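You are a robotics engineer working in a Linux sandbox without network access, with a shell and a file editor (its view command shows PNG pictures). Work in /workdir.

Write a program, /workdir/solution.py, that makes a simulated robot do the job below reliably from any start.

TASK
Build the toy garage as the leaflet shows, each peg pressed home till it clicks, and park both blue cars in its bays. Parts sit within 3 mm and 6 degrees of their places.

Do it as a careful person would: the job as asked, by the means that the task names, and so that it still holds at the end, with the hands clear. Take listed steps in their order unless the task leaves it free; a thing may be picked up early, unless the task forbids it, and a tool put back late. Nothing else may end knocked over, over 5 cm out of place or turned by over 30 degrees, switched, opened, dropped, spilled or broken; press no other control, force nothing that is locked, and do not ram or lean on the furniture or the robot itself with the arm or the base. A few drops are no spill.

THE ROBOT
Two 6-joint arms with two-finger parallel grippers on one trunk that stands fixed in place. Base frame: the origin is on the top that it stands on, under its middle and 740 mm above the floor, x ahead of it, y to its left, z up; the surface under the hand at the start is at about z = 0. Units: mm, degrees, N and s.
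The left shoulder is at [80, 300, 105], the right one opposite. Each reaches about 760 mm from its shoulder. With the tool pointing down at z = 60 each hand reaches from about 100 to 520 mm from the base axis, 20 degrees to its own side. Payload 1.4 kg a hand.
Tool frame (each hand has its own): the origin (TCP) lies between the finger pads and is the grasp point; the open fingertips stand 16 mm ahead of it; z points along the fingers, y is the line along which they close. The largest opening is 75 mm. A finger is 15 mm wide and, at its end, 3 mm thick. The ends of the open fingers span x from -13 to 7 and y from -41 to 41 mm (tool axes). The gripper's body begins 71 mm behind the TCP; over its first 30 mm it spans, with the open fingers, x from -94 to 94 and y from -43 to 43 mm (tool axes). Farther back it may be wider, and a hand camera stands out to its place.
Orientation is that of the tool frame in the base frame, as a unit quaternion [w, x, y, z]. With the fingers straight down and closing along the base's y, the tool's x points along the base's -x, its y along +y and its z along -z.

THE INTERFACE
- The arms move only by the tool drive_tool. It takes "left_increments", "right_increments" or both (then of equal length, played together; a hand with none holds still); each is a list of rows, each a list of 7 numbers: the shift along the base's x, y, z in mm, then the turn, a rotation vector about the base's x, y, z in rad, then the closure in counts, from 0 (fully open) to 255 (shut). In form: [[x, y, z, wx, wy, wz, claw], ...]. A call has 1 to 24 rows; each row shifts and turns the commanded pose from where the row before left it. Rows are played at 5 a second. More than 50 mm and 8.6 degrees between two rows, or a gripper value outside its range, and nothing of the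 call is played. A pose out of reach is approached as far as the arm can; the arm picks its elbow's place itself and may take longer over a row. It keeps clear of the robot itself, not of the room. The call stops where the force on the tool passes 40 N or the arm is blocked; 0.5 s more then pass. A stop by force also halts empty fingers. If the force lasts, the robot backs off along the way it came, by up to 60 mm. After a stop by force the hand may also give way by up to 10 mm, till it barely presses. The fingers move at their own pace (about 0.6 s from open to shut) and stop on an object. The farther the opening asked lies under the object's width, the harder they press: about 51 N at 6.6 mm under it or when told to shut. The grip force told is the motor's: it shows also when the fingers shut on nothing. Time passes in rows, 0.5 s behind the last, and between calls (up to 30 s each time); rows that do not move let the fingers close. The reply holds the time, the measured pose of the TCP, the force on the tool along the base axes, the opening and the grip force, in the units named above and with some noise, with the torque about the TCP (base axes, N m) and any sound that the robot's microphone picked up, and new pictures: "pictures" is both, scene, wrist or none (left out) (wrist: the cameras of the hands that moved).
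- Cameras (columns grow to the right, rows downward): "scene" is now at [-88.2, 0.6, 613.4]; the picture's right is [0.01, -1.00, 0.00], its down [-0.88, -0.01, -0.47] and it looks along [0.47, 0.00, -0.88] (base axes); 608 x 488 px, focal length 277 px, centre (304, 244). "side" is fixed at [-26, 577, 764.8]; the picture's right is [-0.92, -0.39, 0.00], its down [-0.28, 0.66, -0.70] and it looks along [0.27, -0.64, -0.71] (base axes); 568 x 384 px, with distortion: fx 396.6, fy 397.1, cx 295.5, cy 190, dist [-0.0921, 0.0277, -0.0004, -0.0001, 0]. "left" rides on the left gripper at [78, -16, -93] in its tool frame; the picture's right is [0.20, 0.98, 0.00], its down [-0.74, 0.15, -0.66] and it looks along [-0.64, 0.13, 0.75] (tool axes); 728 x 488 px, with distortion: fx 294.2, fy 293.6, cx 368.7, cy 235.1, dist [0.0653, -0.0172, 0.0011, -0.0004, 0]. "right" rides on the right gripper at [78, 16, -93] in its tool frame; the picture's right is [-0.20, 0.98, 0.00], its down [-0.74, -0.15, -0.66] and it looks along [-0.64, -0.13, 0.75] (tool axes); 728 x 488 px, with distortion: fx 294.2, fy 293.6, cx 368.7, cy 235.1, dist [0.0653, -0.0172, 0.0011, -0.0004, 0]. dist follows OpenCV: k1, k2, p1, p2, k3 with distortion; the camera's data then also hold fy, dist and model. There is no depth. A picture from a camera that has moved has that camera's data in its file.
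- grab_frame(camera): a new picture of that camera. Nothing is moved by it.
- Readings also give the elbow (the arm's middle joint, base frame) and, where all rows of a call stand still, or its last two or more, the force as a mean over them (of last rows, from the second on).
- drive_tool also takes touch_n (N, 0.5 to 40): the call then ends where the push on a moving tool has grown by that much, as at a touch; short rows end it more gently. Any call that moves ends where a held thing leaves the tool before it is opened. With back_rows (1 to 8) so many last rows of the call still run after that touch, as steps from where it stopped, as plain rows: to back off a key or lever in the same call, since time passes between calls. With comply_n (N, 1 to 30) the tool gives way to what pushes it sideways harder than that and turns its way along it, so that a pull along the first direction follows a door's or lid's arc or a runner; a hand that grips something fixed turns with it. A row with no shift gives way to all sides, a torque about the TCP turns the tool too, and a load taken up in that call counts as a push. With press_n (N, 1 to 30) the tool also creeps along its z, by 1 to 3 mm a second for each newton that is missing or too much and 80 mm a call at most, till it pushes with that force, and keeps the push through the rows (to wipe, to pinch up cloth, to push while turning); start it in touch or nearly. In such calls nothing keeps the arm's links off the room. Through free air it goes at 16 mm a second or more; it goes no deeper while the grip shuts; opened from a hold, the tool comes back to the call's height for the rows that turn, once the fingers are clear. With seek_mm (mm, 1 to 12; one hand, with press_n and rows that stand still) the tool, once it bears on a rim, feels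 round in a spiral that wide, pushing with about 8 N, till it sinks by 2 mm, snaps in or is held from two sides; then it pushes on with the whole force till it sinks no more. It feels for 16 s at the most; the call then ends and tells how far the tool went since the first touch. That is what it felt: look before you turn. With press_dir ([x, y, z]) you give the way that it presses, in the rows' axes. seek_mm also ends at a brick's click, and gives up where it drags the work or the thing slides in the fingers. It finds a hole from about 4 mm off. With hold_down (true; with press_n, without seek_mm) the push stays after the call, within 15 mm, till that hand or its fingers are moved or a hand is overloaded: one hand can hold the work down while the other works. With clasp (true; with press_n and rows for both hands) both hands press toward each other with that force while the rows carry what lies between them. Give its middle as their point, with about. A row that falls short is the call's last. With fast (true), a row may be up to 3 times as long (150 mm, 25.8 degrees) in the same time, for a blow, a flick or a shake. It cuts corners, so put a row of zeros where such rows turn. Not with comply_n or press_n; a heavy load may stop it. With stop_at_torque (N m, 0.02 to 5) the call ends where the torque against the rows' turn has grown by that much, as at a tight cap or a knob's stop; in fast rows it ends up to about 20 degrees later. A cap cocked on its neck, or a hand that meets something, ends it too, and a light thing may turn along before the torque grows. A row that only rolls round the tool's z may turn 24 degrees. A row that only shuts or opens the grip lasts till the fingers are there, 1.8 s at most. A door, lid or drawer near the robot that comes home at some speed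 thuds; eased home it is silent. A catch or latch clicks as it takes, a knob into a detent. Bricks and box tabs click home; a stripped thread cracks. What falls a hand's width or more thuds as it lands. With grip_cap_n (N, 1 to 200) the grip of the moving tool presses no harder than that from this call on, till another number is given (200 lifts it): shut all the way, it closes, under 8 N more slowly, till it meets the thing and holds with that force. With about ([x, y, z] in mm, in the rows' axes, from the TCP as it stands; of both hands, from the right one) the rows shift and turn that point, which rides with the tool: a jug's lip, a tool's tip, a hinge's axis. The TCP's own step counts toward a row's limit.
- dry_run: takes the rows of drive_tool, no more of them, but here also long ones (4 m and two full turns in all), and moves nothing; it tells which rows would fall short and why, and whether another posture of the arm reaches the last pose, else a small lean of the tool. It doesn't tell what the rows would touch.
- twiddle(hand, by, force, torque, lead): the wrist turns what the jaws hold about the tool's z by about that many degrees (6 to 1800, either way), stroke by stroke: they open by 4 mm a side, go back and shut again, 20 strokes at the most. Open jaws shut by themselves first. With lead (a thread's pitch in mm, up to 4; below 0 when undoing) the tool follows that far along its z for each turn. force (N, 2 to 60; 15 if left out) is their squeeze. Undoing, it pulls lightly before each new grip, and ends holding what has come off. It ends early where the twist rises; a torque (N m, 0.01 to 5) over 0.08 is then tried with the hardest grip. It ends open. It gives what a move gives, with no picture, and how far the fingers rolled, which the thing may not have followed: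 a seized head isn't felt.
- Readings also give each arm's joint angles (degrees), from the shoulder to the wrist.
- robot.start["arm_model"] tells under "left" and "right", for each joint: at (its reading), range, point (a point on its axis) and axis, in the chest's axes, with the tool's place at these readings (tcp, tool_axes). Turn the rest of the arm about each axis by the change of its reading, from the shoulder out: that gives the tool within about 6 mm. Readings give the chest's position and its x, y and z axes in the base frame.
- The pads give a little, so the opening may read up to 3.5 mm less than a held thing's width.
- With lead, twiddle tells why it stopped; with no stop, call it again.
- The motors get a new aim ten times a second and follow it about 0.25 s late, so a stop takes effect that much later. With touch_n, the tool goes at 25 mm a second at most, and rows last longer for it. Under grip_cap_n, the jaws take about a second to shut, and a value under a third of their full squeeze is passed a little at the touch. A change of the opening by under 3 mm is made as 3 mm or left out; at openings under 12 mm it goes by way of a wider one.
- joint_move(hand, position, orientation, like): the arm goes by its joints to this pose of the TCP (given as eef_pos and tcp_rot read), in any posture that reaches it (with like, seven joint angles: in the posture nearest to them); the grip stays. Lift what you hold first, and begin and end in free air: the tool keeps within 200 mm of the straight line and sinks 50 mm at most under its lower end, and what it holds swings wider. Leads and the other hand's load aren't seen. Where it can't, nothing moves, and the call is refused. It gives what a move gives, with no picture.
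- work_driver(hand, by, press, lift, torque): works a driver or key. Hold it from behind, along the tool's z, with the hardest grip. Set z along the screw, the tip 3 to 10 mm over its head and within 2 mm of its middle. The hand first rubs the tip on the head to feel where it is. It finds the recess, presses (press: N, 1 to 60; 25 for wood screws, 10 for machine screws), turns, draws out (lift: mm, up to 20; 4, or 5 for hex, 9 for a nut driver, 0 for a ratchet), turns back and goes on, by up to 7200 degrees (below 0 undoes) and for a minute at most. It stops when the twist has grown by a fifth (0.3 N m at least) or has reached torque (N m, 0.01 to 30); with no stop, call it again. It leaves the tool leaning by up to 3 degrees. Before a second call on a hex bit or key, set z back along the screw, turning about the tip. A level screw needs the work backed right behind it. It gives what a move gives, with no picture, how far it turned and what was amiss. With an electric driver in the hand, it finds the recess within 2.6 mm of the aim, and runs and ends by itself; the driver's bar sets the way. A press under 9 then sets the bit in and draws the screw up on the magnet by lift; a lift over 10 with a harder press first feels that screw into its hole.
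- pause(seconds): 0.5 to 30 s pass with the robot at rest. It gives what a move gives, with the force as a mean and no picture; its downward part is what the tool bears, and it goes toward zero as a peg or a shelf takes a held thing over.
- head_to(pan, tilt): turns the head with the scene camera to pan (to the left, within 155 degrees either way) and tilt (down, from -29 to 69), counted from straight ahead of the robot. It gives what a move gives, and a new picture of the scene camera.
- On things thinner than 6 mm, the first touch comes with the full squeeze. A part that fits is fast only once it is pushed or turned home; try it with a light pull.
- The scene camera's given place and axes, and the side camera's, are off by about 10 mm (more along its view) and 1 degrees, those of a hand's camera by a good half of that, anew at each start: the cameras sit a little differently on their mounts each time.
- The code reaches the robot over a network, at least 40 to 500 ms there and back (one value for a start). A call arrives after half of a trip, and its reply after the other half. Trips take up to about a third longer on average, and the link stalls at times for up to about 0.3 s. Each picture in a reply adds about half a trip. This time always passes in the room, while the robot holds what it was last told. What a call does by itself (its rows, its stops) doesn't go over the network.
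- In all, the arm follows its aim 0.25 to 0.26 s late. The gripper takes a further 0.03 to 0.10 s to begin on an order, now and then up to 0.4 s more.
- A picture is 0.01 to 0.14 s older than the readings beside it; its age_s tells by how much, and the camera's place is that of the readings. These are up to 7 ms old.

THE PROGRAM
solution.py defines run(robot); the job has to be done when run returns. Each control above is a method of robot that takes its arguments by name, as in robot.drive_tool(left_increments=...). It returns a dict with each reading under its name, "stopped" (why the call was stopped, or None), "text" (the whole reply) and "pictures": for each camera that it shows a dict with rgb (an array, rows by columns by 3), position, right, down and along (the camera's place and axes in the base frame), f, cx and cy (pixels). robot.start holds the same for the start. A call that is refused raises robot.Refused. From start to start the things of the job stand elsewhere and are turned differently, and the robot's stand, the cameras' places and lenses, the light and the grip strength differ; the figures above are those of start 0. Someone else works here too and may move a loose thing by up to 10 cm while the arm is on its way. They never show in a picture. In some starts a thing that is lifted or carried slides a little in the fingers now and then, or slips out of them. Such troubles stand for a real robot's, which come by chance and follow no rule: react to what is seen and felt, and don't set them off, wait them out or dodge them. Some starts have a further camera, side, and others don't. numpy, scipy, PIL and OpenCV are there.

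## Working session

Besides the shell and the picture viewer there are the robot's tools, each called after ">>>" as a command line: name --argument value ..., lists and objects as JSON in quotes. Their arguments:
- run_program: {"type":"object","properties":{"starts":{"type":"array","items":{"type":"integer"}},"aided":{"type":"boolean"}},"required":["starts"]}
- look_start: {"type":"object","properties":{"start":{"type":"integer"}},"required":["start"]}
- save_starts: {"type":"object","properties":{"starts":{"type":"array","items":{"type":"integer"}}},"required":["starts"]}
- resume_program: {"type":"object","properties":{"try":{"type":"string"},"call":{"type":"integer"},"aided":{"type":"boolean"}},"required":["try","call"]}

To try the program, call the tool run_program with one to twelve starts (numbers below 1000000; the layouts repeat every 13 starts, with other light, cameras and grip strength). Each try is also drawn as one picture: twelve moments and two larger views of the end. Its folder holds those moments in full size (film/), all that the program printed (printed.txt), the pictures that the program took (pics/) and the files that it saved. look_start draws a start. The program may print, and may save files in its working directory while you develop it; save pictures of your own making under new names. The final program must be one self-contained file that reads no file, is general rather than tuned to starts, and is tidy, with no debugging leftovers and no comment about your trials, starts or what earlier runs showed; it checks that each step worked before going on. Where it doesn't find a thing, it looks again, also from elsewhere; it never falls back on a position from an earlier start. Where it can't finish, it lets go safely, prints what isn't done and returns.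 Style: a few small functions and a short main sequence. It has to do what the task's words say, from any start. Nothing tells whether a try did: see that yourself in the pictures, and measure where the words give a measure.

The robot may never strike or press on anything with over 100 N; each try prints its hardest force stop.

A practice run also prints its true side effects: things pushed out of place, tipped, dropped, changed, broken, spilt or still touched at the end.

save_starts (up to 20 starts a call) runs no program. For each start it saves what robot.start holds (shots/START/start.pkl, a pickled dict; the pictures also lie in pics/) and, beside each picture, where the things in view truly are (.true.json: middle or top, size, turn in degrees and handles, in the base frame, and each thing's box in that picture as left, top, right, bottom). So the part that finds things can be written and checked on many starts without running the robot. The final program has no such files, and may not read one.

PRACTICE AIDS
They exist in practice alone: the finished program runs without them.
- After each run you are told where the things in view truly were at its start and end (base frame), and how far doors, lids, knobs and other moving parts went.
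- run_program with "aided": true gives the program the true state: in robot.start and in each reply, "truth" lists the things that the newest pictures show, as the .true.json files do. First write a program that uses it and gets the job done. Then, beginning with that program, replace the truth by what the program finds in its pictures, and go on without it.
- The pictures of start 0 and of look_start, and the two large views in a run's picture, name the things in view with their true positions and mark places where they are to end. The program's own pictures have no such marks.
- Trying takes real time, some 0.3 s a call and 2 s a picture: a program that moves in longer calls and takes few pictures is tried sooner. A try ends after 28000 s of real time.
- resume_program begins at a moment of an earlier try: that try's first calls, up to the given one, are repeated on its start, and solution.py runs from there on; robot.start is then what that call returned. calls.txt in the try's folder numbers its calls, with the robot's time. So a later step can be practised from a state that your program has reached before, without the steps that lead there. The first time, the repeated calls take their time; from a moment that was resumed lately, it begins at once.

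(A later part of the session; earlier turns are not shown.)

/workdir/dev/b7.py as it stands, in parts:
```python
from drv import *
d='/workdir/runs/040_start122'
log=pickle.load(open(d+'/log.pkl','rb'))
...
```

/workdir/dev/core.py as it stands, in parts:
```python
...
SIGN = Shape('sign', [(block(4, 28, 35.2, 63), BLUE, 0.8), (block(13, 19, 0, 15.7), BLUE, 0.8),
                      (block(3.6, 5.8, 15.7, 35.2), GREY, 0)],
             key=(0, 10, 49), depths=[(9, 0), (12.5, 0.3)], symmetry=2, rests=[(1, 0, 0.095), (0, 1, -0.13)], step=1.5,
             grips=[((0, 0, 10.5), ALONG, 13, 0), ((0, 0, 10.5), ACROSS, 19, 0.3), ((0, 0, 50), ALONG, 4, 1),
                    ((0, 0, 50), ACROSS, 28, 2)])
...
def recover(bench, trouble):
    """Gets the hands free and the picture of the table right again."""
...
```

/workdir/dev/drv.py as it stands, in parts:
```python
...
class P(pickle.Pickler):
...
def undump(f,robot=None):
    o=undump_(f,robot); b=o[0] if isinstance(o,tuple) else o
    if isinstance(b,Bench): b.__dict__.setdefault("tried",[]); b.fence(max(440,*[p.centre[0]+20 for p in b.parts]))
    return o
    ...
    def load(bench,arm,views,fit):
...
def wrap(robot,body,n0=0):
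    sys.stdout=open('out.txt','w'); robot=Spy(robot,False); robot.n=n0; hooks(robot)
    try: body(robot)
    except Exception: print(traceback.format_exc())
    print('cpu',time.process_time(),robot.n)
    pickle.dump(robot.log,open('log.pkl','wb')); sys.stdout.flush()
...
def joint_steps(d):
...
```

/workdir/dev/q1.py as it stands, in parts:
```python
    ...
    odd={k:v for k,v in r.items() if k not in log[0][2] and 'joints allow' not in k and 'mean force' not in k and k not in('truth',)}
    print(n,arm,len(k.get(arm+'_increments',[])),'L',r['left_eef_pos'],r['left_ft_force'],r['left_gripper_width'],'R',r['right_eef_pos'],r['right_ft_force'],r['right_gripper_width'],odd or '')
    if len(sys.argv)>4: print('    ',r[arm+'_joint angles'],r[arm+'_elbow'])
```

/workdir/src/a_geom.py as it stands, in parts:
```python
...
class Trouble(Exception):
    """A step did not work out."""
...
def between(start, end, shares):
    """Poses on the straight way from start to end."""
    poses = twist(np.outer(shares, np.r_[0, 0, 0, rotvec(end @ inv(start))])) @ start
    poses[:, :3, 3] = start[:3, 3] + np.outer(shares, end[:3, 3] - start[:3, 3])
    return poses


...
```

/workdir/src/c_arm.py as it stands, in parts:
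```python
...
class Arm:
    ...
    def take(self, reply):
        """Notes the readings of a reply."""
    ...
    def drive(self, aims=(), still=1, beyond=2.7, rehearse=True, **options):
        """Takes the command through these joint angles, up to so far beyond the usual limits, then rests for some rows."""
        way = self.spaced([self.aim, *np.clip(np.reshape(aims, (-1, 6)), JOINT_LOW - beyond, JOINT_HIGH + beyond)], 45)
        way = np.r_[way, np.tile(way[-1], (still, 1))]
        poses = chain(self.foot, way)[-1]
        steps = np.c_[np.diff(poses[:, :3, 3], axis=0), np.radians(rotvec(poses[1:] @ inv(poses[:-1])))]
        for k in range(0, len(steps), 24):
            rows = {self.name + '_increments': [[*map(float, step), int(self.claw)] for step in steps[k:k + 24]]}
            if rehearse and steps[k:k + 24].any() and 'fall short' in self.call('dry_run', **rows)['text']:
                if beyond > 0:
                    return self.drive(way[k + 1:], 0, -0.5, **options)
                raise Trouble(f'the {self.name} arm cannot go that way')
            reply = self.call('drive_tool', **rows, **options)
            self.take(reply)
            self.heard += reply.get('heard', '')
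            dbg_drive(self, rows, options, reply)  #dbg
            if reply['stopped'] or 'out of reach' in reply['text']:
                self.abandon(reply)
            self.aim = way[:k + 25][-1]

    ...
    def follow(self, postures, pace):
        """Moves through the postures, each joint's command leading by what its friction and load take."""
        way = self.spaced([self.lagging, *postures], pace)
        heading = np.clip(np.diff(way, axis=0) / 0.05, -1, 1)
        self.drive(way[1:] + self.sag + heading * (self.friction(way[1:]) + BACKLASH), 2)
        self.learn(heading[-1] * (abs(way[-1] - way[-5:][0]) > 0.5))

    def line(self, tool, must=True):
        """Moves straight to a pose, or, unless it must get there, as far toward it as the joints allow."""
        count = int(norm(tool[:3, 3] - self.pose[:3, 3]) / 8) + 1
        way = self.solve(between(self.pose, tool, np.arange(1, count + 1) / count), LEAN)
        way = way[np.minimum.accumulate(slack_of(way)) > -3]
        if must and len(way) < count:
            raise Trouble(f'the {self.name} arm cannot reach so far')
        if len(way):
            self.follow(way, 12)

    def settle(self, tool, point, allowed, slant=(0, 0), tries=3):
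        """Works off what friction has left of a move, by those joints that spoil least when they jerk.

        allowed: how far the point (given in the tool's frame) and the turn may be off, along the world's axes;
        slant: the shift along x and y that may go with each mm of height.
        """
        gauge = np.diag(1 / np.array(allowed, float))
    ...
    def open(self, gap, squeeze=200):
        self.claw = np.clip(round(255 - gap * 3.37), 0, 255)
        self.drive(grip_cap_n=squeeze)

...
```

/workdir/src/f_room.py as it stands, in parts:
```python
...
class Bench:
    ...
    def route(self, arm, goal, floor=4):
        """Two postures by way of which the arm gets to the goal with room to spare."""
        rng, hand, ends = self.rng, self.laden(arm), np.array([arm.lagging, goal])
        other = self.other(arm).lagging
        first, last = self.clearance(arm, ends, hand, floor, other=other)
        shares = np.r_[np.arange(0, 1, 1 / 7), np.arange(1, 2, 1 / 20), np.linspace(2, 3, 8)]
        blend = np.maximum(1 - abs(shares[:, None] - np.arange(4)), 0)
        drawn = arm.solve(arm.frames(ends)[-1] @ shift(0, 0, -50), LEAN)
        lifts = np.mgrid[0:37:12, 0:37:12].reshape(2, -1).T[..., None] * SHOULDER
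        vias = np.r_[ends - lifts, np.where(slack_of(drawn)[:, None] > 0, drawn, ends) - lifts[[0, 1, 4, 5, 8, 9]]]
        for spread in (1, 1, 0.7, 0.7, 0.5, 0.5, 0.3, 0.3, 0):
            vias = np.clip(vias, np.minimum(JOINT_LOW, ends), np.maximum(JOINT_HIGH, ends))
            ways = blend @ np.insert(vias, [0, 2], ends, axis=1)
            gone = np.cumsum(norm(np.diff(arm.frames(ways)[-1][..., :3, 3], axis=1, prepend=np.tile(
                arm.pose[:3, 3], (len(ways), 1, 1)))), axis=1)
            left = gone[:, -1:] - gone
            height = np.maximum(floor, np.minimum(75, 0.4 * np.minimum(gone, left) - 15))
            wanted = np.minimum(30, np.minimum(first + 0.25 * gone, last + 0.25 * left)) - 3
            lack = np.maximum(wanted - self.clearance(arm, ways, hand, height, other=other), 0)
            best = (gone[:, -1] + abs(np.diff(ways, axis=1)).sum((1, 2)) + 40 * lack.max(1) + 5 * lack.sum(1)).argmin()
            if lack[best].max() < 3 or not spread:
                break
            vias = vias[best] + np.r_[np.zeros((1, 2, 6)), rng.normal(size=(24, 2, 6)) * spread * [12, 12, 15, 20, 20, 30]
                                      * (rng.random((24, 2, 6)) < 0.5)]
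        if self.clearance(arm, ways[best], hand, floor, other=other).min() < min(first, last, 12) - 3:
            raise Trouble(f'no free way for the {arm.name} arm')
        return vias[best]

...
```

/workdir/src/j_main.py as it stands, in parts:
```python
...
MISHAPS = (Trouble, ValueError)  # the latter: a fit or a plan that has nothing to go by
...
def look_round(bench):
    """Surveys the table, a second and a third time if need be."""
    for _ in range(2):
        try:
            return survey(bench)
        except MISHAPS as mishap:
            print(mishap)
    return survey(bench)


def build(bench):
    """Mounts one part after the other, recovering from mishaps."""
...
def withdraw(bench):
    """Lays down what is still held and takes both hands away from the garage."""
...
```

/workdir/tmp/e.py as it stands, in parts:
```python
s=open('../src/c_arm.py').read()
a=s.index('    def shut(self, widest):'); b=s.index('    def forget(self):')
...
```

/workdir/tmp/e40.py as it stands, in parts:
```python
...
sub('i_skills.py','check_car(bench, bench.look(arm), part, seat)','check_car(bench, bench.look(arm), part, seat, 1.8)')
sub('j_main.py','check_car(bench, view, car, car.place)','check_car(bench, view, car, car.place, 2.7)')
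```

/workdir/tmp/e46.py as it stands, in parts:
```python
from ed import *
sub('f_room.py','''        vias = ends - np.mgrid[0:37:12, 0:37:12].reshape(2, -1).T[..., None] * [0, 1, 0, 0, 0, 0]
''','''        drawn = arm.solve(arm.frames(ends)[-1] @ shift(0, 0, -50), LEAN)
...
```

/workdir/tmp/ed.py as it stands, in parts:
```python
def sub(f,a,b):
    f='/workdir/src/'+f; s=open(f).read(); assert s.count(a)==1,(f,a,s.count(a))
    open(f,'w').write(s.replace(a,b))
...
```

```bash
cd /workdir; cat dev/drv.py; cat dev/plan.py; ls runs/040_start122 | head -30
```

```text
# development driver: logs, overlays, checkpoints
from dv import *
import traceback, copyreg, io
SHAPES={s.name:s for s in KINDS.values()}; SHAPES.update({f'tray{k}':s for k,s in enumerate(TRAYS)})
class P(pickle.Pickler):
    def persistent_id(s,o):
        if isinstance(o,Shape): return next(k for k,v in SHAPES.items() if v is o)
        if isinstance(o,(Spy,Replay,Fake)): return 'robot'
        if isinstance(o,np.ndarray) and o.dtype==np.uint8 and o.ndim==3: return 'rgb'
def dump(o,f): P(open(f,'wb')).dump(o)
def undump(f,robot=None):
    o=undump_(f,robot); b=o[0] if isinstance(o,tuple) else o
    if isinstance(b,Bench): b.__dict__.setdefault("tried",[]); b.fence(max(440,*[p.centre[0]+20 for p in b.parts]))
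    return o
def undump_(f,robot=None):
    class U(pickle.Unpickler):
        def persistent_load(s,k): return robot if k=='robot' else None if k=='rgb' else SHAPES[k]
    return U(open(f,'rb')).load()
PLAIN=None
def hooks(robot):
    def drive(arm,rows,opt,r):
        odd={k:v for k,v in r.items() if k not in robot.start and 'joints allow' not in k and 'mean force' not in k and k not in('truth',)}
        odd={k:v for k,v in odd.items() if not k.startswith('stop')}
        if odd or r['stopped']: print(f'    [{robot.n}] {arm.name} {str(r["stopped"] or "").replace("; the commanded pose is now the measured one","")} {odd}',flush=True)
    def view(bench,v,found):
        s=' '.join(f'{p.shape.name}:{a:.2f}/{n}' for p,(a,n) in found.items())
        print(f'    [{v.n}] look {v.arm.name} {np.array(v.slack)} {s}',flush=True)
        cv2.imwrite(f'v{v.n:04d}.jpg',draw(v,list(found)+[a.load for a in bench.arms if a.load])[:,:,::-1],[1,92])
    def load(bench,arm,views,fit):
        extra=''
        if robot.truth:
            tb=[t for t in robot.truth if t['name']=='garage base']; c=[t for t in robot.truth if KINDS.get(t['name']) is arm.load.shape]
            if tb and c:
                mine=arm.load.pose; t=min(c,key=lambda t:norm(apply(mine,arm.load.shape.centre)-t['centre']))
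                extra=f" truth-mine {apply(inv(truth_part(tb[0]).pose),t['centre'])-apply(inv(bench.base.pose)@mine,arm.load.shape.centre)} tilt {t['tilt']}/{np.degrees(np.arccos(mine[2,2])):.0f}"
        print(f'    [{robot.n}] load {arm.name} {fit:.2f} slid {six(arm.load.place@arm.grasp)}{extra}',flush=True)
        for v in views: cv2.imwrite(f'h{v.n:04d}.jpg',draw(v,[arm.load])[:,:,::-1],[1,92])
    core.dbg_load=load
    init=View.__init__
    def init2(s,*a,**k): init(s,*a,**k); s.n=robot.n
    View.__init__=init2
    def mark(bench,name):
        dump(bench,f'cp{robot.n:04d}.pkl'); print(f'== checkpoint {robot.n} {name} cpu {time.process_time():.0f} clock {robot.last.get("clock")}',flush=True)
    def state(bench,arm): dump((bench,arm.name,None,None),f's{robot.n:04d}.pkl')
    core.dbg_drive,core.dbg_view,core.dbg_mark,core.dbg_state=drive,view,mark,state
def wrap(robot,body,n0=0):
    sys.stdout=open('out.txt','w'); robot=Spy(robot,False); robot.n=n0; hooks(robot)
    try: body(robot)
    except Exception: print(traceback.format_exc())
    print('cpu',time.process_time(),robot.n)
    pickle.dump(robot.log,open('log.pkl','wb')); sys.stdout.flush()
def rest_of_job(bench):
    bench.patience=40; build(bench); withdraw(bench)
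import re
def pic_of(d,n,cam):
    "the picture of call n"
    fs=sorted((f for f in glob.glob(f'{d}/pics/*.png') if not os.path.basename(f).startswith('000_')),key=lambda f:int(os.path.basename(f).split('_')[0])); log=pickle.load(open(f'{d}/log.pkl','rb'))
    k=sum(1 for name,a,r in log[1:n] if a.get('pictures') or name in('grab_frame','head_to')); assert fs[k].endswith(cam+'.png'),fs[k]
    return np.ascontiguousarray(cv2.imread(fs[k])[:,:,::-1])
def load_log(d):
    "the Spy log with the pictures put back"
    log=pickle.load(open(f'{d}/log.pkl','rb')); fs=sorted((f for f in glob.glob(f'{d}/pics/*.png') if not os.path.basename(f).startswith('000_')),key=lambda f:int(os.path.basename(f).split('_')[0])); k=0
    for i,(n,a,r) in enumerate(log):
        if i and r.get('pictures'):
            (cam,p),=r['pictures'].items(); f=fs[k]; k+=1; assert f.endswith(cam+'.png'),(f,cam); r['pictures']=Lazy(cam,p,f)
    return log
class Lazy:
    def __init__(s,cam,base,f): s.cam,s.base,s.f=cam,base,f
    def get(s,k): return s[k] if k==s.cam else None
    def __getitem__(s,k): return dict(s.base,rgb=np.ascontiguousarray(cv2.imread(s.f)[:,:,::-1]))
def crop(v,parts,focus,k=4,half=(75,75),raw=False):
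    u=v.pixel(apply(v.sees(focus),focus.shape.centre)); x0=int(np.clip(u[0]-half[0],0,728-2*half[0])); y0=int(np.clip(u[1]-half[1],0,488-2*half[1]))
    im=draw(v,[] if raw else parts,k,not raw); return im[y0*k:(y0+2*half[1])*k,x0*k:(x0+2*half[0])*k]
def replay(d,cp,body,onview,n0=None):
    "re-runs body(bench) from a checkpoint on the logged replies"
    log=load_log(d); n=int(cp); r=Replay(log); r.k=n-(n0 or 0); bench=undump(f'{d}/cp{n:04d}.pkl',r)
    core.dbg=lambda *a:None; core.dbg_view=lambda b,a,v,f:onview(r.k+(n0 or 0),b,a,v,f)
    try: body(bench)
    except (AssertionError,IndexError,Trouble) as e: print('replay ended',repr(e))
    return bench
def next_job(bench):
    n=sum(p.carrier is bench.base for p in bench.parts); return list(jobs(bench))[n]
def state_at(d,n,n0=0):
    "bench, arm, marks, rough as they were at the look of call n; bearings() can be run on them"
    bench,name,rough,marks=undump(f'{d}/s{n:04d}.pkl',Fake(None)); arm=bench.arms[name=='right']
    arm.picture['rgb']=pic_of(d,n-n0,name); bench.look=lambda a:bench.view(a,a.picture)
    return bench,arm,marks,rough
def joint_steps(d):
    "(call, arm, aims through the call, q before, q after, reply) for each drive"
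    log=pickle.load(open(f'{d}/log.pkl','rb')); b=Bench(Fake(log[0][2])); T={a:chain(a.foot,a.q)[-1] for a in b.arms}; out=[]
    for n,(name,k,r) in enumerate(log):
        for a in b.arms:
            if name=='drive_tool' and a.name+'_increments' in k:
                aims=[unchain(a.foot,T[a])]; q0=a.q
                for row in k[a.name+'_increments']:
                    M=T[a].copy(); M[:3,3]+=row[:3]; M[:3,:3]=Rotation.from_rotvec(row[3:6]).as_matrix()@M[:3,:3]; T[a]=M; aims.append(unchain(a.foot,M))
                a.take(dict(r,pictures={})); out.append((n,a.name,np.array(aims),q0,a.q,r))
                if r['stopped']: T[a]=chain(a.foot,a.q)[-1]
    return out
def state(d,n,n0=0):
    "bench, arm, view at the look of call n"
    d=d if '/' in d else '/workdir/runs/'+d
    bench,name,_,_=undump(f'{d}/s{n:04d}.pkl',Fake(None)); arm=bench.arms[name=='right']; arm.picture['rgb']=pic_of(d,n-n0,name)
    return bench,arm,bench.view(arm,arm.picture)
def big(v,parts,k=2,rows=340):
    im=cv2.resize(v.rgb,None,fx=k,fy=k,interpolation=cv2.INTER_CUBIC)
    for p in parts:
        pts,al,col,out=visible_edges(v,p,parts)
        for u,o in zip(v.pixel(pts),out): cv2.circle(im,tuple(np.round((u+.5)*k-.5).astype(int)),2,(0,255,255) if o==1 else (255,0,255) if o>.2 else (255,255,0),-1)
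    return im[:rows*k]
def limiter(bench,arm,q,hand,floor,ignore):
    "which obstacle and ball limit the clearance"
    q=np.reshape(q,(-1,6)); m,r=body_balls(arm,q,hand); out={}
    out['floor']=(m[...,2]-r-floor)[:,:-4]; out['room']=bench.room.distance(m)-r; out['column']=off_column(arm,m,r)
    mate=bench.other(arm); b,s=body_balls(mate,mate.parked,hand_balls(mate.gap)); out['mate']=apart(m,r,b,s)
    for i,p in enumerate(bench.parts):
        if p is not ignore: out[f'{p.shape.name}{i}']=p.shape.solids.distance(apply(inv(p.pose),m))-r
    return ' '.join(f'{k}:{v.min():.1f}@{np.unravel_index(v.argmin(),v.shape)[1]}' for k,v in sorted(out.items(),key=lambda kv:kv[1].min())[:3])
def survey_views(d,first=0,last=None):
    "the calibrated bench of the first checkpoint and the views taken before it"
    d='/workdir/runs/'+d; cp=sorted(glob.glob(d+'/cp*.pkl'))[0]; last=last or int(cp[-8:-4]); bench=undump(cp); log=load_log(d); views=[]
    keep=[(a.lagging,a.gap) for a in bench.arms]
    for f in sorted(glob.glob(d+'/s0*.pkl')):
        n=int(f[-8:-4])
        if first<=n<=last:
            b,name,_,_=undump_(f,Fake(None))
            for a,o in zip(bench.arms,b.arms): a.lagging,a.gap=o.lagging,o.gap
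            arm=bench.arms[name=='right']; v=bench.view(arm,log[n][2]['pictures'][name]); v.n=n; views.append(v)
    for a,k in zip(bench.arms,keep): a.lagging,a.gap=k
    return bench,views,log
# planner test without robot: perfect tracking, noisy grasps
from drv import *
import os
def cache():
    f='/workdir/tmp/pairs.pkl'; old=pickle.load(open(f,'rb')) if os.path.exists(f) else {}; new={}
    for s,g in GRASPS.items():
        key=(s.name,g.poses.round(3).tobytes(),g.gaps.tobytes())
        if key in old: g.known_pairs=old[key]
        new[key]=g.pairs()
    if set(new)!=set(old): pickle.dump(new,open(f,'wb'))
cache()
rng=np.random.default_rng(0); LOG=[]; S={}
core.BACKLASH[:]=0
def drive(self,aims=(),still=1,**o):
    aims=np.reshape(aims,(-1,6)); S['rows']+=len(aims)+still
    if len(aims): self.q=self.lagging=self.aim=aims[-1]
def follow(self,postures,pace):
    way=self.spaced([self.lagging,*postures],pace); b=S['bench']
    self.drive(way[1:])
def settle(self,tool,*a,**k):
    q=self.solve(tool)
    if slack_of(q)>-3: self.drive([q])
def open_(self,gap,squeeze=0):
    self.gap=gap if gap else self.leeway-PLAY-0.9 if self.leeway<75 else 47
Arm.drive,Arm.follow,Arm.settle,Arm.open,Arm.relax=drive,follow,settle,open_,lambda s:None
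Arm.friction=lambda s,q:np.zeros(np.shape(q))
START=pickle.load(open('/workdir/shots/0/start.pkl','rb')); LENS={}
def look(s,arm):
    if arm.name not in LENS: g=arm.gap; arm.gap=75; LENS[arm.name]=View(START['pictures'][arm.name],arm,np.zeros((0,4))); arm.gap=g
    return LENS[arm.name]
Bench.look=look; Seating.cross_check=lambda *a:None
core.bearings=lambda bench,view,marks,rough=False:{p:(1,100) for p in marks}
core.track=lambda *a:1
core.check_car=lambda bench,view,car,seat,a:(setattr(car,'carrier',bench.base),setattr(car,'place',seat))
def check_load(bench,arm,views=(),doubts=None):
    if doubts is not None: arm.load.place=twist(rng.normal(size=6)*[1,0,1,0,1.2,0])@inv(arm.grasp)
core.check_load=check_load
def push(arm,tool,point,f): return True
core.push=push
Seating.lower=lambda s,h:(s.aim(),s.arm.line(raised(s.home,max(h,0))))
core.dbg=lambda *a:LOG.append(a)
def load(st):
    f=f'/workdir/tmp/b{st}.pkl'; T=truth_of(st)
    if os.path.exists(f): bench=undump(f)
    else:
        bench=undump('/workdir/tmp/b1.pkl'); bench.parts=[p for p in bench.parts if p.shape in TRAYS]
    for shape in missing(bench):
        for t in T:
            if KINDS.get(t['name']) is shape and not any(p.shape is shape and norm(p.centre-t['centre'])<25 for p in bench.parts):
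                p=truth_part(t); p.place=raised(p.place,-2)
                if t['tilt']>5: p.place=min((truth_part(t,sg).place for sg in (1,-1)),key=lambda M:abs(apply(M,shape.corners)[:,2].min()-3))
                bench.parts.append(p)
                if shape is BASE: bench.base=p
    for p in bench.parts: p.source=p.pose
    bench.mishaps=0; bench.middle=bench.base.centre[1]; bench.fence(max(440,*[p.centre[0]+20 for p in bench.parts]))
    for a in bench.arms: a.q=a.lagging=a.aim=a.parked; a.sag=np.zeros(6); a.__dict__.pop('friction',0); a.rubbing=FRICTION; a.load=None; a.gap=75; a.force=np.zeros(3)
    return bench
def job(bench,verbose=False):
    S['bench']=bench; S['rows']=0; out=[]
    for shape,seat in list(jobs(bench)):
        LOG.clear(); err=''
        for bench.mishaps in range(3):
            try: mount(bench,shape,seat); break
            except Trouble as e:
                err+=' !'+str(e)
                if verbose: print(traceback.format_exc()[-700:]); [print(*l) for l in LOG]
        else:
            for a in bench.arms: a.load=None; a.q=a.lagging=a.aim=a.parked
            p=next(p for p in bench.parts if p.shape is shape and p.carrier is not bench.base); p.carrier,p.place=bench.base,seat; err+=' FAILED'
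        d=[l for l in LOG if l[0]=='  direct']; h=sum(l[0]=='hand over' for l in LOG)
        out.append(f"{shape.name[:3]}{'H'*h}:{d[-1][2].min() if d else -1:.0f}{d[-1][1][0] if d else ''}{''.join(f'(w{l[1]} {l[3]:.1f} {l[4]:.1f} {l[2].round()})' for l in LOG if l[0]=='  watcher')}{err}")
    return ' '.join(out)
if __name__=='__main__':
    for a in sys.argv[1:]:
        st,_,yaw=a.partition(':'); bench=load(int(st.rstrip('v'))); t=time.time()
        rng=np.random.default_rng(int(os.environ.get('SEED',0))); bench.rng=np.random.default_rng(int(os.environ.get('SEED',0)))
        if yaw: bench.base.place=bench.base.place@turn(Z,float(yaw))
        print(a,'base',bench.base.centre[:2].round(),rotvec(bench.base.pose)[2].round(),job(bench,'v' in st),round(time.time()-t),flush=True)
calls.txt
cp0092.pkl
cp0177.pkl
cp0264.pkl
cp0325.pkl
cp0385.pkl
cp0483.pkl
cp0629.pkl
cp0730.pkl
cp0788.pkl
film
film.png
h0120.jpg
h0126.jpg
h0154.jpg
h0158.jpg
h0162.jpg
h0204.jpg
h0208.jpg
h0236.jpg
h0242.jpg
h0246.jpg
h0298.jpg
h0302.jpg
h0306.jpg
h0355.jpg
h0359.jpg
h0363.jpg
h0413.jpg
h0417.jpg
```

```bash
cd /workdir/dev; cat > b8.py <<'E'
from drv import *
d='/workdir/runs/040_start122'
log=pickle.load(open(d+'/log.pkl','rb'))
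for n in range(818,850):
    name,a,r=log[n]
    if name=='dry_run':
        rows=np.array(list(a.values())[0]); print(n,list(a)[0],len(rows),r['text'][:300].replace('\n',' | '))
        if n in(825,826): print(rows[:10].round(2))
    else: print(n,name,r['left_eef_pos'],r['left_joint angles'],r['right_eef_pos'],r['stopped'])
E
python b8.py | cut -c1-420 | head -60; grep -n -A25 "checkpoint 788" ../runs/040_start122/out.txt | cut -c1-220 | head -60
```

```text
818 drive_tool [318.4, -197.2, 37.4] [75.1, 59.6, 0.0, 46.9, 62.8, 120.9, -105.2] [307.6, -300.2, 322.3] None
400:== checkpoint 788 sign cpu 99 clock 1039.7
401-pick sign [ 318.8  -194.57   35.27] left (np.int64(13), np.int64(26)) [ 0.5   0.   -0.87]
402-  open 43.4 26
403-    [796] look left [-1.96  1.98  2.88  0.27 -0.01  0.33] car:0.77/186 sign:1.00/40 railing:0.98/62 tray:0.90/31
404-      track sign [0.91 0.84 0.84 0.68 0.56] [ 0.03 -0.   -0.19  0.   -0.02 -0.  ]
405-  line [-2.46  2.93  8.5  -0.06 -0.63 -0.03] [ 0.  -3.5  0.2]
406-    [800] look left [-0.69 -0.79  2.17 -0.72 -0.08 -0.43] car:0.84/88 sign:1.00/25 railing:0.99/81
407-      track sign [0.93 0.86 0.86 0.72 0.48] [ 0.22  0.36 -0.03 -0.03  0.02 -0.07]
408-  line [-2.1   0.69  2.78 -0.09 -0.59 -0.08] [ 0.3 -4.1 -0.1]
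409-  at grasp [-1.58  1.32 -0.62  0.15  1.22 -0.53] [-0.3  2.8 -0.6]
410-    soft 19.4 [-1.1  3.1 -0.4]
411-    shut 18.7 [0.  2.5 0.5]
412-    shut 18.5 [-0.8  2.4 -1. ]
413-  gap 18.5 13 [-0.8  2.4 -1. ]
414-a sign is not where it was
415-the left arm cannot go that way
416-the left arm cannot go that way
417-the left arm cannot go that way
418-the left arm cannot go that way
419-the left arm cannot go that way
420-the left arm cannot go that way
421-the left arm cannot go that way
422-the left arm cannot go that way
423-Giving up: the left arm cannot go that way. Not in place: sign, lamp, lamp, car, car, railing, railing
424-the left arm cannot go that way
425-the left arm cannot go that wayTraceback (most recent call last):
  File "/workdir/dev/b8.py", line 7, in <module>
    rows=np.array(list(a.values())[0]); print(n,list(a)[0],len(rows),r['text'][:300].replace('\n',' | '))
                  ~~~~~~~~~~~~~~~~^^^
IndexError: list index out of range
```

```bash
cd /workdir/dev; cat > b8.py <<'E'
from drv import *
d='/workdir/runs/040_start122'
log=pickle.load(open(d+'/log.pkl','rb'))
for n in range(818,850):
    name,a,r=log[n]
    if name=='dry_run':
        print(n,a,r['text'][:300].replace('\n',' | '))
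    else: print(n,name,r['left_eef_pos'],r['left_joint angles'],r['right_eef_pos'],r['stopped'])
E
python b8.py | cut -c1-420 | head -60; grep -n "class Spy" -A25 dv.py
```

```text
818 drive_tool [318.4, -197.2, 37.4] [75.1, 59.6, 0.0, 46.9, 62.8, 120.9, -105.2] [307.6, -300.2, 322.3] None
819 {} every row is in reach
820 drive_tool [318.4, -197.3, 37.5] [75.1, 59.6, 0.0, 46.9, 62.8, 120.9, -105.2] [307.6, -300.2, 322.3] None
821 {} every row is in reach
822 drive_tool [318.4, -197.4, 37.6] [75.1, 59.6, 0.0, 46.9, 62.8, 120.9, -105.2] [307.6, -300.2, 322.3] None
823 {} every row is in reach
824 drive_tool [287.1, -200.0, 83.4] [78.4, 59.1, 0.0, 36.9, 75.1, 121.0, -101.7] [307.6, -300.2, 322.4] None
825 {} left hand would fall short: row 8 (row 8: the arm would meet the other arm; short by 7.0 mm and 1.0 degrees; no clear posture reaches the last pose from here; it does with the tool turned by [0.0, -15.0, 2.0] degrees about the base axes)
826 {} left hand would fall short: row 8 (row 8: the arm would meet the other arm; short by 7.0 mm and 1.0 degrees; no clear posture reaches the last pose from here; it does with the tool turned by [0.0, -15.0, 2.0] degrees about the base axes)
827 {} left hand would fall short: row 8 (row 8: the arm would meet the other arm; short by 7.0 mm and 1.0 degrees; no clear posture reaches the last pose from here; it does with the tool turned by [0.0, -15.0, 2.0] degrees about the base axes)
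828 {} left hand would fall short: row 8 (row 8: the arm would meet the other arm; short by 7.0 mm and 1.0 degrees; no clear posture reaches the last pose from here; it does with the tool turned by [0.0, -15.0, 2.0] degrees about the base axes)
829 {} left hand would fall short: row 8 (row 8: the arm would meet the other arm; short by 7.0 mm and 1.0 degrees; no clear posture reaches the last pose from here; it does with the tool turned by [0.0, -15.0, 2.0] degrees about the base axes)
830 {} left hand would fall short: row 8 (row 8: the arm would meet the other arm; short by 7.0 mm and 1.0 degrees; no clear posture reaches the last pose from here; it does with the tool turned by [0.0, -15.0, 2.0] degrees about the base axes)
831 {} left hand would fall short: row 8 (row 8: the arm would meet the other arm; short by 7.0 mm and 1.0 degrees; no clear posture reaches the last pose from here; it does with the tool turned by [0.0, -15.0, 2.0] degrees about the base axes)
832 {} left hand would fall short: row 8 (row 8: the arm would meet the other arm; short by 7.0 mm and 1.0 degrees; no clear posture reaches the last pose from here; it does with the tool turned by [0.0, -15.0, 2.0] degrees about the base axes)
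833 {} left hand would fall short: row 8 (row 8: the arm would meet the other arm; short by 7.0 mm and 1.0 degrees; no clear posture reaches the last pose from here; it does with the tool turned by [0.0, -15.0, 2.0] degrees about the base axes)
834 {} left hand would fall short: row 8 (row 8: the arm would meet the other arm; short by 7.0 mm and 1.0 degrees; no clear posture reaches the last pose from here; it does with the tool turned by [0.0, -15.0, 2.0] degrees about the base axes)
835 {} left hand would fall short: row 8 (row 8: the arm would meet the other arm; short by 7.0 mm and 1.0 degrees; no clear posture reaches the last pose from here; it does with the tool turned by [0.0, -15.0, 2.0] degrees about the base axes)
836 {} left hand would fall short: row 8 (row 8: the arm would meet the other arm; short by 7.0 mm and 1.0 degrees; no clear posture reaches the last pose from here; it does with the tool turned by [0.0, -15.0, 2.0] degrees about the base axes)
837 {} left hand would fall short: row 8 (row 8: the arm would meet the other arm; short by 7.0 mm and 1.0 degrees; no clear posture reaches the last pose from here; it does with the tool turned by [0.0, -15.0, 2.0] degrees about the base axes)
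838 {} left hand would fall short: row 8 (row 8: the arm would meet the other arm; short by 7.0 mm and 1.0 degrees; no clear posture reaches the last pose from here; it does with the tool turned by [0.0, -15.0, 2.0] degrees about the base axes)
839 {} left hand would fall short: row 8 (row 8: the arm would meet the other arm; short by 7.0 mm and 1.0 degrees; no clear posture reaches the last pose from here; it does with the tool turned by [0.0, -15.0, 2.0] degrees about the base axes)
840 {} left hand would fall short: row 8 (row 8: the arm would meet the other arm; short by 7.0 mm and 1.0 degrees; no clear posture reaches the last pose from here; it does with the tool turned by [0.0, -15.0, 2.0] degrees about the base axes)
841 {} left hand would fall short: row 8 (row 8: the arm would meet the other arm; short by 7.0 mm and 1.0 degrees; no clear posture reaches the last pose from here; it does with the tool turned by [0.0, -15.0, 2.0] degrees about the base axes)
842 {} left hand would fall short: row 8 (row 8: the arm would meet the other arm; short by 7.0 mm and 1.0 degrees; no clear posture reaches the last pose from here; it does with the tool turned by [0.0, -15.0, 2.0] degrees about the base axes)
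843 {} left hand would fall short: row 8 (row 8: the arm would meet the other arm; short by 7.0 mm and 1.0 degrees; no clear posture reaches the last pose from here; it does with the tool turned by [0.0, -15.0, 2.0] degrees about the base axes)
844 {} left hand would fall short: row 8 (row 8: the arm would meet the other arm; short by 7.0 mm and 1.0 degrees; no clear posture reaches the last pose from here; it does with the tool turned by [0.0, -15.0, 2.0] degrees about the base axes)
845 {} left hand would fall short: row 8 (row 8: the arm would meet the other arm; short by 7.0 mm and 1.0 degrees; no clear posture reaches the last pose from here; it does with the tool turned by [0.0, -15.0, 2.0] degrees about the base axes)
846 {} left hand would fall short: row 8 (row 8: the arm would meet the other arm; short by 7.0 mm and 1.0 degrees; no clear posture reaches the last pose from here; it does with the tool turned by [0.0, -15.0, 2.0] degrees about the base axes)
27:class Spy:
28-    """Wraps the robot; logs each call."""
29-    def __init__(s,robot,keep=True):
30-        s.r=robot; s.start=robot.start; s.Refused=robot.Refused; s.log=[('start',{},robot.start)]; s.keep=keep; s.n=0; s.truth=robot.start.get('truth'); s.last=robot.start
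31-    def __getattr__(s,name):
32-        f=getattr(s.r,name)
33-        def g(**k):
34-            r=f(**k); s.n+=1
35-            if name=='dry_run': s.log.append((name,{},dict(text=r['text'],pictures={}))); return r
36-            s.last=r
37-            if r.get('truth'): s.truth=r['truth']
38-            s.log.append((name,k,r if s.keep else dict(r,pictures={c:dict(p,rgb=None) for c,p in r['pictures'].items()}))); return r
39-        return g
40-class Replay:
41-    def __init__(s,log): s.log=log; s.k=0; s.start=log[0][2]
42-    def __getattr__(s,name):
43-        def g(**k):
44-            s.k+=1; assert s.log[s.k][0]==name,(s.k,name,s.log[s.k][0]); return s.log[s.k][2]
45-        return g
46-import glob
47-def truth_of(s): return json.load(open(glob.glob(f'/workdir/shots/{s%13}/pics/*scene*true.json')[0]))['things']
48-def rebuild(log):
49-    bench=Bench(Fake(log[0][2])); views=[]
50-    for name,k,r in log[1:]:
51-        if name=='drive_tool':
52-            for a in bench.arms:Traceback (most recent call last):
  File "/workdir/dev/b8.py", line 5, in <module>
    name,a,r=log[n]
             ~~~^^^
IndexError: list index out of range
```

```bash
cd /workdir; cat tmp/ed.py; grep -n "class Trouble" -B1 -A14 src/*.py; cat src/h_survey.py
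```

```text
def sub(f,a,b):
    f='/workdir/src/'+f; s=open(f).read(); assert s.count(a)==1,(f,a,s.count(a))
    open(f,'w').write(s.replace(a,b))
def cut(f,a,b,new):
    f='/workdir/src/'+f; s=open(f).read(); assert s.count(a)==1,(f,a,s.count(a)); i=s.index(a); j=s.index(b,i+1) if b else len(s)
    open(f,'w').write(s[:i]+new+s[j:])
src/a_geom.py-19-def dbg_trace(e): isinstance(e, Trouble) or print(__import__('traceback').format_exc())  #dbg
src/a_geom.py:20:class Trouble(Exception):
src/a_geom.py-21-    """A step did not work out."""
src/a_geom.py-22-
src/a_geom.py-23-
src/a_geom.py-24-class Gone(Trouble):
src/a_geom.py-25-    """A part is not where or how it was taken to be, and has to be looked for again."""
src/a_geom.py-26-
src/a_geom.py-27-    def __init__(self, part, sign='is not where it was'):
src/a_geom.py-28-        super().__init__(f'a {part.shape.name} {sign}')
src/a_geom.py-29-        self.part = part
src/a_geom.py-30-
src/a_geom.py-31-
src/a_geom.py-32-# ---------------------------------------------------------------- poses (4 x 4, mm and degrees, also in stacks)
src/a_geom.py-33-
src/a_geom.py-34-def shift(x, y=0.0, z=0.0):
# ---------------------------------------------------------------- looking round

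def distant_views(robot):
    """Pictures of the table, one at a time: by the head's camera, turned this way and that, and by the side camera."""
    yield View(robot.grab_frame(camera='scene')['pictures']['scene'])
    for pan in (0, 35, -35):
        yield View(robot.head_to(pan=pan, tilt=62)['pictures']['scene'])
    if 'side' in robot.start['pictures']:
        yield View(robot.grab_frame(camera='side')['pictures']['side'])


def find_base(bench):
    """Finds the base roughly: in the first picture that shows it clearly, or else in the one that shows it best."""
    best, base = 0.4, None
    for view in distant_views(bench.robot):
        found = candidates([view], BASE, (60, -480), (560, 480), 0)
        if found and found[0][0] > best:
            best, base = found[0]
            right_way_round([view], base)
        if best > 0.6:
            break
    if not base:
        raise Trouble('the base is not to be seen')
    base.place = raised(base.place, -base.place[Z, 3])
    return base


def look_at(bench, arm, targets, earlier=(), floor=90):
    """Takes a picture of each target that the arm can look at, each from a posture unlike the earlier ones."""
    views = []
    for target in targets:
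        postures, costs = bench.outlooks(arm, target, floor)
        if len(postures):
            known = np.array([arm.parked] + [view.q for view in [*earlier, *views] if view.arm is arm])
            change = postures[:, None] - known
            novelty = np.hypot(norm(change / [90, 60, 60, 60, 35, 130]), change[..., 1:4].sum(-1) / 25).min(1)
            effort = abs(postures - arm.lagging).sum(1) / 600
            bench.travel(arm, postures[(costs + effort - 2 * np.minimum(novelty, 1.3)).argmin()], floor)
            views.append(bench.look(arm))
    return views


def tour(bench):
    """Pictures of the base and of the table to both sides of it."""
    views, middle = [], bench.middle
    for arm in bench.arms:
        on_base = apply(bench.base.pose, [(-70, 0, 14), (0, 40, 14), (70, 0, 14), (0, -40, 14)])
        beside = [(x, middle + y * arm.side, 30) for x, y in ((250, 220), (220, 370), (420, 360), (430, 240))]
        across = [(x, middle - 250 * arm.side, 20) for x in (410, 260) if arm.side * middle > 100]
        bench.travel(bench.other(arm), bench.other(arm).parked, 90)
        views += look_at(bench, arm, [*across[::-1], *on_base, *beside])
    return views


KIT = {BASE: 1, DECK: 1, RAMP: 1, PILLAR: 4, CAR: 2, SIGN: 1, RAIL: 2, PUMP: 2, LAMP: 2}
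LOOSE = np.array([5, 5, 2.5, 1.5, 1.5, 5])
FALLEN = np.array([5, 5, 5, 6, 6, 6])
FLAT = np.array([15, 15, 0.01, 0.01, 0.01, 2])


def missing(bench):
    counts = {shape: count - sum(part.shape is shape for part in bench.parts) for shape, count in KIT.items()}
    return {shape: count for shape, count in counts.items() if count > 0}


def clash(part, other):
    """Whether the two would be in each other."""
    inner = part.shape.points - part.shape.outward * part.shape.depth[:, None]
    return (other.shape.solids.distance(apply(inv(other.pose) @ part.pose, inner)) < 0.5).mean() > 0.1


def floors_at(bench, shape, low, high):
    """The heights at which a part of that kind may rest between two corners."""
    plates = [part for part in bench.parts if part.shape in (BASE, DECK) and shape not in (BASE, DECK)
              and (abs(part.centre[:2] - (low + high) / 2) < (high - low) / 2 + 100).all()]
    return [2, *[14] * (shape is DECK), *[apply(part.pose, part.shape.key)[Z] + 1.5 for part in plates]]


def spot(bench, views, shape, low, high, floors, witnesses=2, least=0.66, fallen=False):
    """Adds to the bench those missing parts of a kind that enough views bear out. Returns the doubtful ones."""
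    options, doubtful = [], []
    for floor in floors:
        found = candidates(views, shape, low, high, floor, bench.parts, 2 * missing(bench)[shape] + 3)
        for k, (score, part) in enumerate(found + leaning(views, found if fallen else [])):
            if score > 0.3:
                near = copies(facing(views, part))
                if shape in (BASE, DECK):
                    right_way_round(near, part)
                if k >= len(found):
                    adjust(near, {part: FALLEN}, bench.parts, (9, 6, 4))
                share, _ = adjust(near, {part: LOOSE}, bench.parts, slack=2 * SLACK)[part]
                sightings = [Sighting(view, part, bench.parts, 2) for view in near]
                clear = sum(s.count > 30 and s.hits > least * s.count for s in sightings)
                odd = 0.1 * (k >= len(found)) + max(-3 - part.lowest, 0) / 20
                colours = coverage(near, part) + (livery(near, part) if shape is CAR else 0)
                options.append((score + share + 2 * colours - odd, score, share, clear, part))
                part.quality = (*options[-1][:4], coverage(near, part))  #dbg
    for _, score, share, clear, part in sorted(options, key=first, reverse=True):
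        if shape in missing(bench) and not any(clash(part, other) for other in bench.parts + doubtful):
            if clear >= witnesses and share > least:
                bench.parts.append(part)
            elif clear and score > 0.4:
                doubtful.append(part)
    return doubtful if shape in missing(bench) else []


def spot_trays(bench, views, low, high):
    """Adds the trays to the bench, so that the fingers keep off their rims."""
    cells = np.mgrid[low[X]:high[X]:2, low[Y]:high[Y]:2, 9:10].transpose(1, 2, 3, 0)
    tinted, seen = votes(views, BROWN, cells.reshape(-1, 3))
    brown = cv2.morphologyEx(np.uint8(tinted / seen > 0.55).reshape(cells.shape[:2]), cv2.MORPH_OPEN, np.ones((2, 2)))
    for blob in cv2.findContours(cv2.dilate(brown, np.ones((7, 7))), cv2.RETR_EXTERNAL, cv2.CHAIN_APPROX_SIMPLE)[0]:
        middle, sides, angle = cv2.minAreaRect(np.float32(low + 2 * blob[:, 0, ::-1] - 1))
        frame, options = shift(*middle) @ turn(Z, angle + 90 * (sides[0] < sides[1])), []
        for shape in TRAYS:
            spare = np.sort(sides)[::-1] - 12 - shape.size[:2]
            for corner in np.array(block(*spare, 0, 0)[::2]) if abs(spare - 20).max() < 45 else ():
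                part = Part(shape, frame @ shift(*corner))
                options.append((adjust(copies(views), {part: FLAT}, bench.parts, (6, 3, 2), slack=FIXED)[part][0], part))
        if options:
            bench.parts.append(max(options, key=lambda pair: pair[0])[1])
            dbg('  tray', six(bench.parts[-1].place), np.round([o[0] for o in options], 2))  #dbg


def calibrate(bench, views):
    """Finds the arms' errors, first from the base alone, then also from the parts to both sides of it."""
    base = bench.base
    for arm in bench.arms:
        find_camera(arm, [view for view in views if view.arm is arm])
    whole = [view for view in views if view.shows(apply(base.pose, BASE.points)).mean() > 0.55
             and norm(view.pose[:3, 3] - base.centre) < 420]
    whole = [view for view in whole if align(view, [base], [15, 15, 15, 2, 2, 3]) > 0.55]
    if any(sum(view.arm is arm for view in whole) < 2 for arm in bench.arms):
        raise Trouble("the hands' cameras do not show the base")
    adjust(whole, {base: FLAT}, (), (8, 5, 3, 2), bench.arms)
    for view in views:
        view.place(view.slack)
    for shape, floor in ((DECK, 14), (PILLAR, 2), (CAR, 2), (RAIL, 2)):
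        spot(bench, views, shape, base.centre[:2] - 480, base.centre[:2] + 480, [floor], 1, 0.55)
    refine(bench, views, (8, 6, 4, 3, 2))
    bench.parts = [base]


def refine(bench, views, reaches):
    adjust(views, {part: FLAT if part is bench.base else LOOSE for part in bench.parts}, bench.parts, reaches, bench.arms)


def search(bench, views, near, doubtful=()):
    """Looks round, starting near that point, till the whole kit is known."""
    middle = bench.middle
    cells = np.mgrid[-20:500:40, middle - 460:middle + 461:40, 15:16].reshape(3, -1).T
    looks, visited = sum(view.covers(cells) for view in views) + np.zeros(len(cells)), [np.full(3, 9e3)]
    for _ in range(30):
        if missing(bench):
            hints = [part.centre for part in doubtful if (norm(np.array(visited) - part.centre) < 25).sum() < 2]
            target = hints[0] if hints else cells[(norm(cells - near) + 250 * looks).argmin()]
            visited.append(target)
            looks += norm(cells - target) < 50
            seen = look_anywhere(bench, target, views)
            dbg('  search', target, len(seen), {s.name: n for s, n in missing(bench).items()}, len(doubtful))  #dbg
            if seen:
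                views += seen
                looks += seen[0].covers(cells)
                low, high = target[:2] - 170, target[:2] + 170
                doubtful = [part for part in doubtful if part.shape in missing(bench) and norm(part.centre - target) > 100]
                for shape in missing(bench):
                    doubtful += spot(bench, views, shape, low, high, floors_at(bench, shape, low, high), fallen=True)
                del views[:-24]
    bench.fence(max(440, *[part.centre[X] + 20 for part in bench.parts]))


def look_anywhere(bench, target, earlier, floor=90):
    """A picture of the target by the nearer arm that can look at it, with an empty hand if possible."""
    for arm in sorted(bench.arms, key=lambda arm: (bool(arm.load), abs(norm(arm.foot[:2, 3] - target[:2]) - 220))):
        if len(bench.outlooks(arm, target, floor)[0]) > 3:
            bench.park(bench.other(arm))
            return look_at(bench, arm, [target], earlier[-2:], floor)
    return []


def survey(bench):
    """Finds the base, the arms' errors and all the parts."""
    for arm in bench.arms:
        arm.errors = np.zeros(18)
    bench.base = find_base(bench)
    bench.parts, bench.middle = [bench.base], bench.base.centre[Y]
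    bench.fence(440)
    views = tour(bench)
    calibrate(bench, views)
    low, high, doubtful = np.array([-60, bench.middle - 520]), np.array([520, bench.middle + 480]), []
    for shape in missing(bench):
        doubtful += spot(bench, views, shape, low, high, [14 if shape is DECK else 2])
    refine(bench, views, (3, 2))
    search(bench, views, np.median([part.centre for part in bench.parts], 0), doubtful)
    refine(bench, views, (3, 2))
    spot_trays(bench, views, low, high + 20)
```

```bash
cd /workdir/tmp; cat > e15a.py <<'E'
from ed import *
sub('a_geom.py','''class Gone(Trouble):
''','''class Barred(Trouble):
    """An arm would fall short on a way, and so has not set out on it."""


class Gone(Trouble):
''')
sub('c_arm.py',"raise Trouble(f'the {self.name} arm cannot go that way')","raise Barred(f'the {self.name} arm cannot go that way')")
sub('c_arm.py','as far toward it as the joints allow."""','as far toward it as the arm will go."""')
sub('c_arm.py','''        if len(way):
            self.follow(way, 12)
''','''        try:
            if len(way):
                self.follow(way, 12)
        except Barred:
            if must:
                raise
            if count > 1:
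                self.line(between(self.pose, tool, [0.5])[0], must)
''')
sub('f_room.py','''"""Two postures by way of which the arm gets to the goal with room to spare."""''','''"""Two postures by way of which the arm gets to the goal with room to spare; after mishaps, the way varies."""''')
sub('f_room.py','''            best = (gone[:, -1] + abs(np.diff(ways, axis=1)).sum((1, 2)) + 40 * lack.max(1) + 5 * lack.sum(1)).argmin()
''','''            length = gone[:, -1] + abs(np.diff(ways, axis=1)).sum((1, 2)) + 40 * self.mishaps * rng.random(len(ways))
            best = (length + 40 * lack.max(1) + 5 * lack.sum(1)).argmin()
''')
sub('j_main.py','''            except MISHAPS as mishap:
                print(mishap)


def run''','''            except MISHAPS as mishap:
                print(mishap)
                bench.mishaps += 1


def run''')
E
python e15a.py; cd ..; python build.py
cat > solution.py <<'E'
import sys; sys.path.insert(0,'/workdir/dev')
from drv import *
def body(robot):
    d='/workdir/runs/040_start122'
    b,*_=undump(d+'/s0800.pkl',robot)
    steps=[s for s in joint_steps(d) if s[0]<=824]
    for a in b.arms:
        a.take(robot.start); a.aim=[s for s in steps if s[1]==a.name][-1][2][-1]
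    a=b.arms[0]; a.claw=np.clip(round(255-26*3.37),0,255); a.leeway=26; a.load=None
    b.mishaps=1; b.patience=40
    sign=next(p for p in b.parts if p.shape is SIGN)
    try: recover(b,Gone(sign))
    except Trouble as t: print('T',t)
    build(b); withdraw(b)
def run(robot): wrap(robot,body,824)
E
```

```text
(no output)
```

>>> resume_program --try "040_start122" --call 824 --aided true

```text
start 122: the program ran to its end; ended at 2045 s after 740 calls; force stops 0; side effects: none; picture: runs/041_start122/film.png
truly, at the start (base frame, mm): garage base middle [311.0, 198.0, 12.0], turned -176.0 degrees; parking deck middle [384.0, 490.0, 25.0], turned 83.0 degrees; mini coupe middle [240.0, -50.0, 17.0], turned -90.0 degrees; mini coupe middle [246.0, -187.0, 17.0], turned 11.0 degrees; fuel pump middle [277.0, 41.0, 8.0], turned -106.0 degrees; fuel pump middle [315.0, -155.0, 12.0], turned -86.0 degrees; pillar middle [465.0, -18.0, 45.0], turned -90.0 degrees; pillar middle [465.0, -76.0, 45.0], turned -90.0 degrees; pillar middle [465.0, -134.0, 45.0], turned -90.0 degrees; pillar middle [465.0, -192.0, 45.0], turned -90.0 degrees; garage ramp middle [228.0, 510.0, 45.0], turned -85.0 degrees; lamp post middle [400.0, -18.0, 38.0], turned -90.0 degrees; lamp post middle [400.0, -76.0, 38.0], turned -90.0 degrees; parking sign middle [330.0, -192.0, 36.0], turned -90.0 degrees; railing middle [342.0, -70.0, 16.0], turned -90.0 degrees; railing middle [294.0, -70.0, 16.0], turned -90.0 degrees
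truly, at the end (base frame, mm): garage base middle [310.0, 197.0, 12.0], turned -176.0 degrees; parking deck middle [372.0, 202.0, 95.0], turned -176.0 degrees; mini coupe middle [374.0, 169.0, 103.0], turned -177.0 degrees; mini coupe middle [370.0, 236.0, 103.0], turned -177.0 degrees; fuel pump middle [347.0, 200.0, 37.0], turned 4.0 degrees; fuel pump middle [395.0, 203.0, 37.0], turned 4.0 degrees; pillar middle [437.0, 138.0, 55.0], turned -176.0 degrees; pillar middle [427.0, 274.0, 55.0], turned -86.0 degrees; pillar middle [315.0, 130.0, 55.0], turned -86.0 degrees; pillar middle [306.0, 265.0, 55.0], turned -86.0 degrees; garage ramp middle [234.0, 192.0, 55.0], turned -176.0 degrees; lamp post middle [436.0, 166.0, 124.0], turned -176.0 degrees; lamp post middle [431.0, 248.0, 124.0], turned -86.0 degrees; parking sign middle [433.0, 207.0, 122.0], turned 3.0 degrees; railing middle [367.0, 274.0, 102.0], turned 4.0 degrees; railing middle [377.0, 131.0, 102.0], turned 5.0 degrees
```

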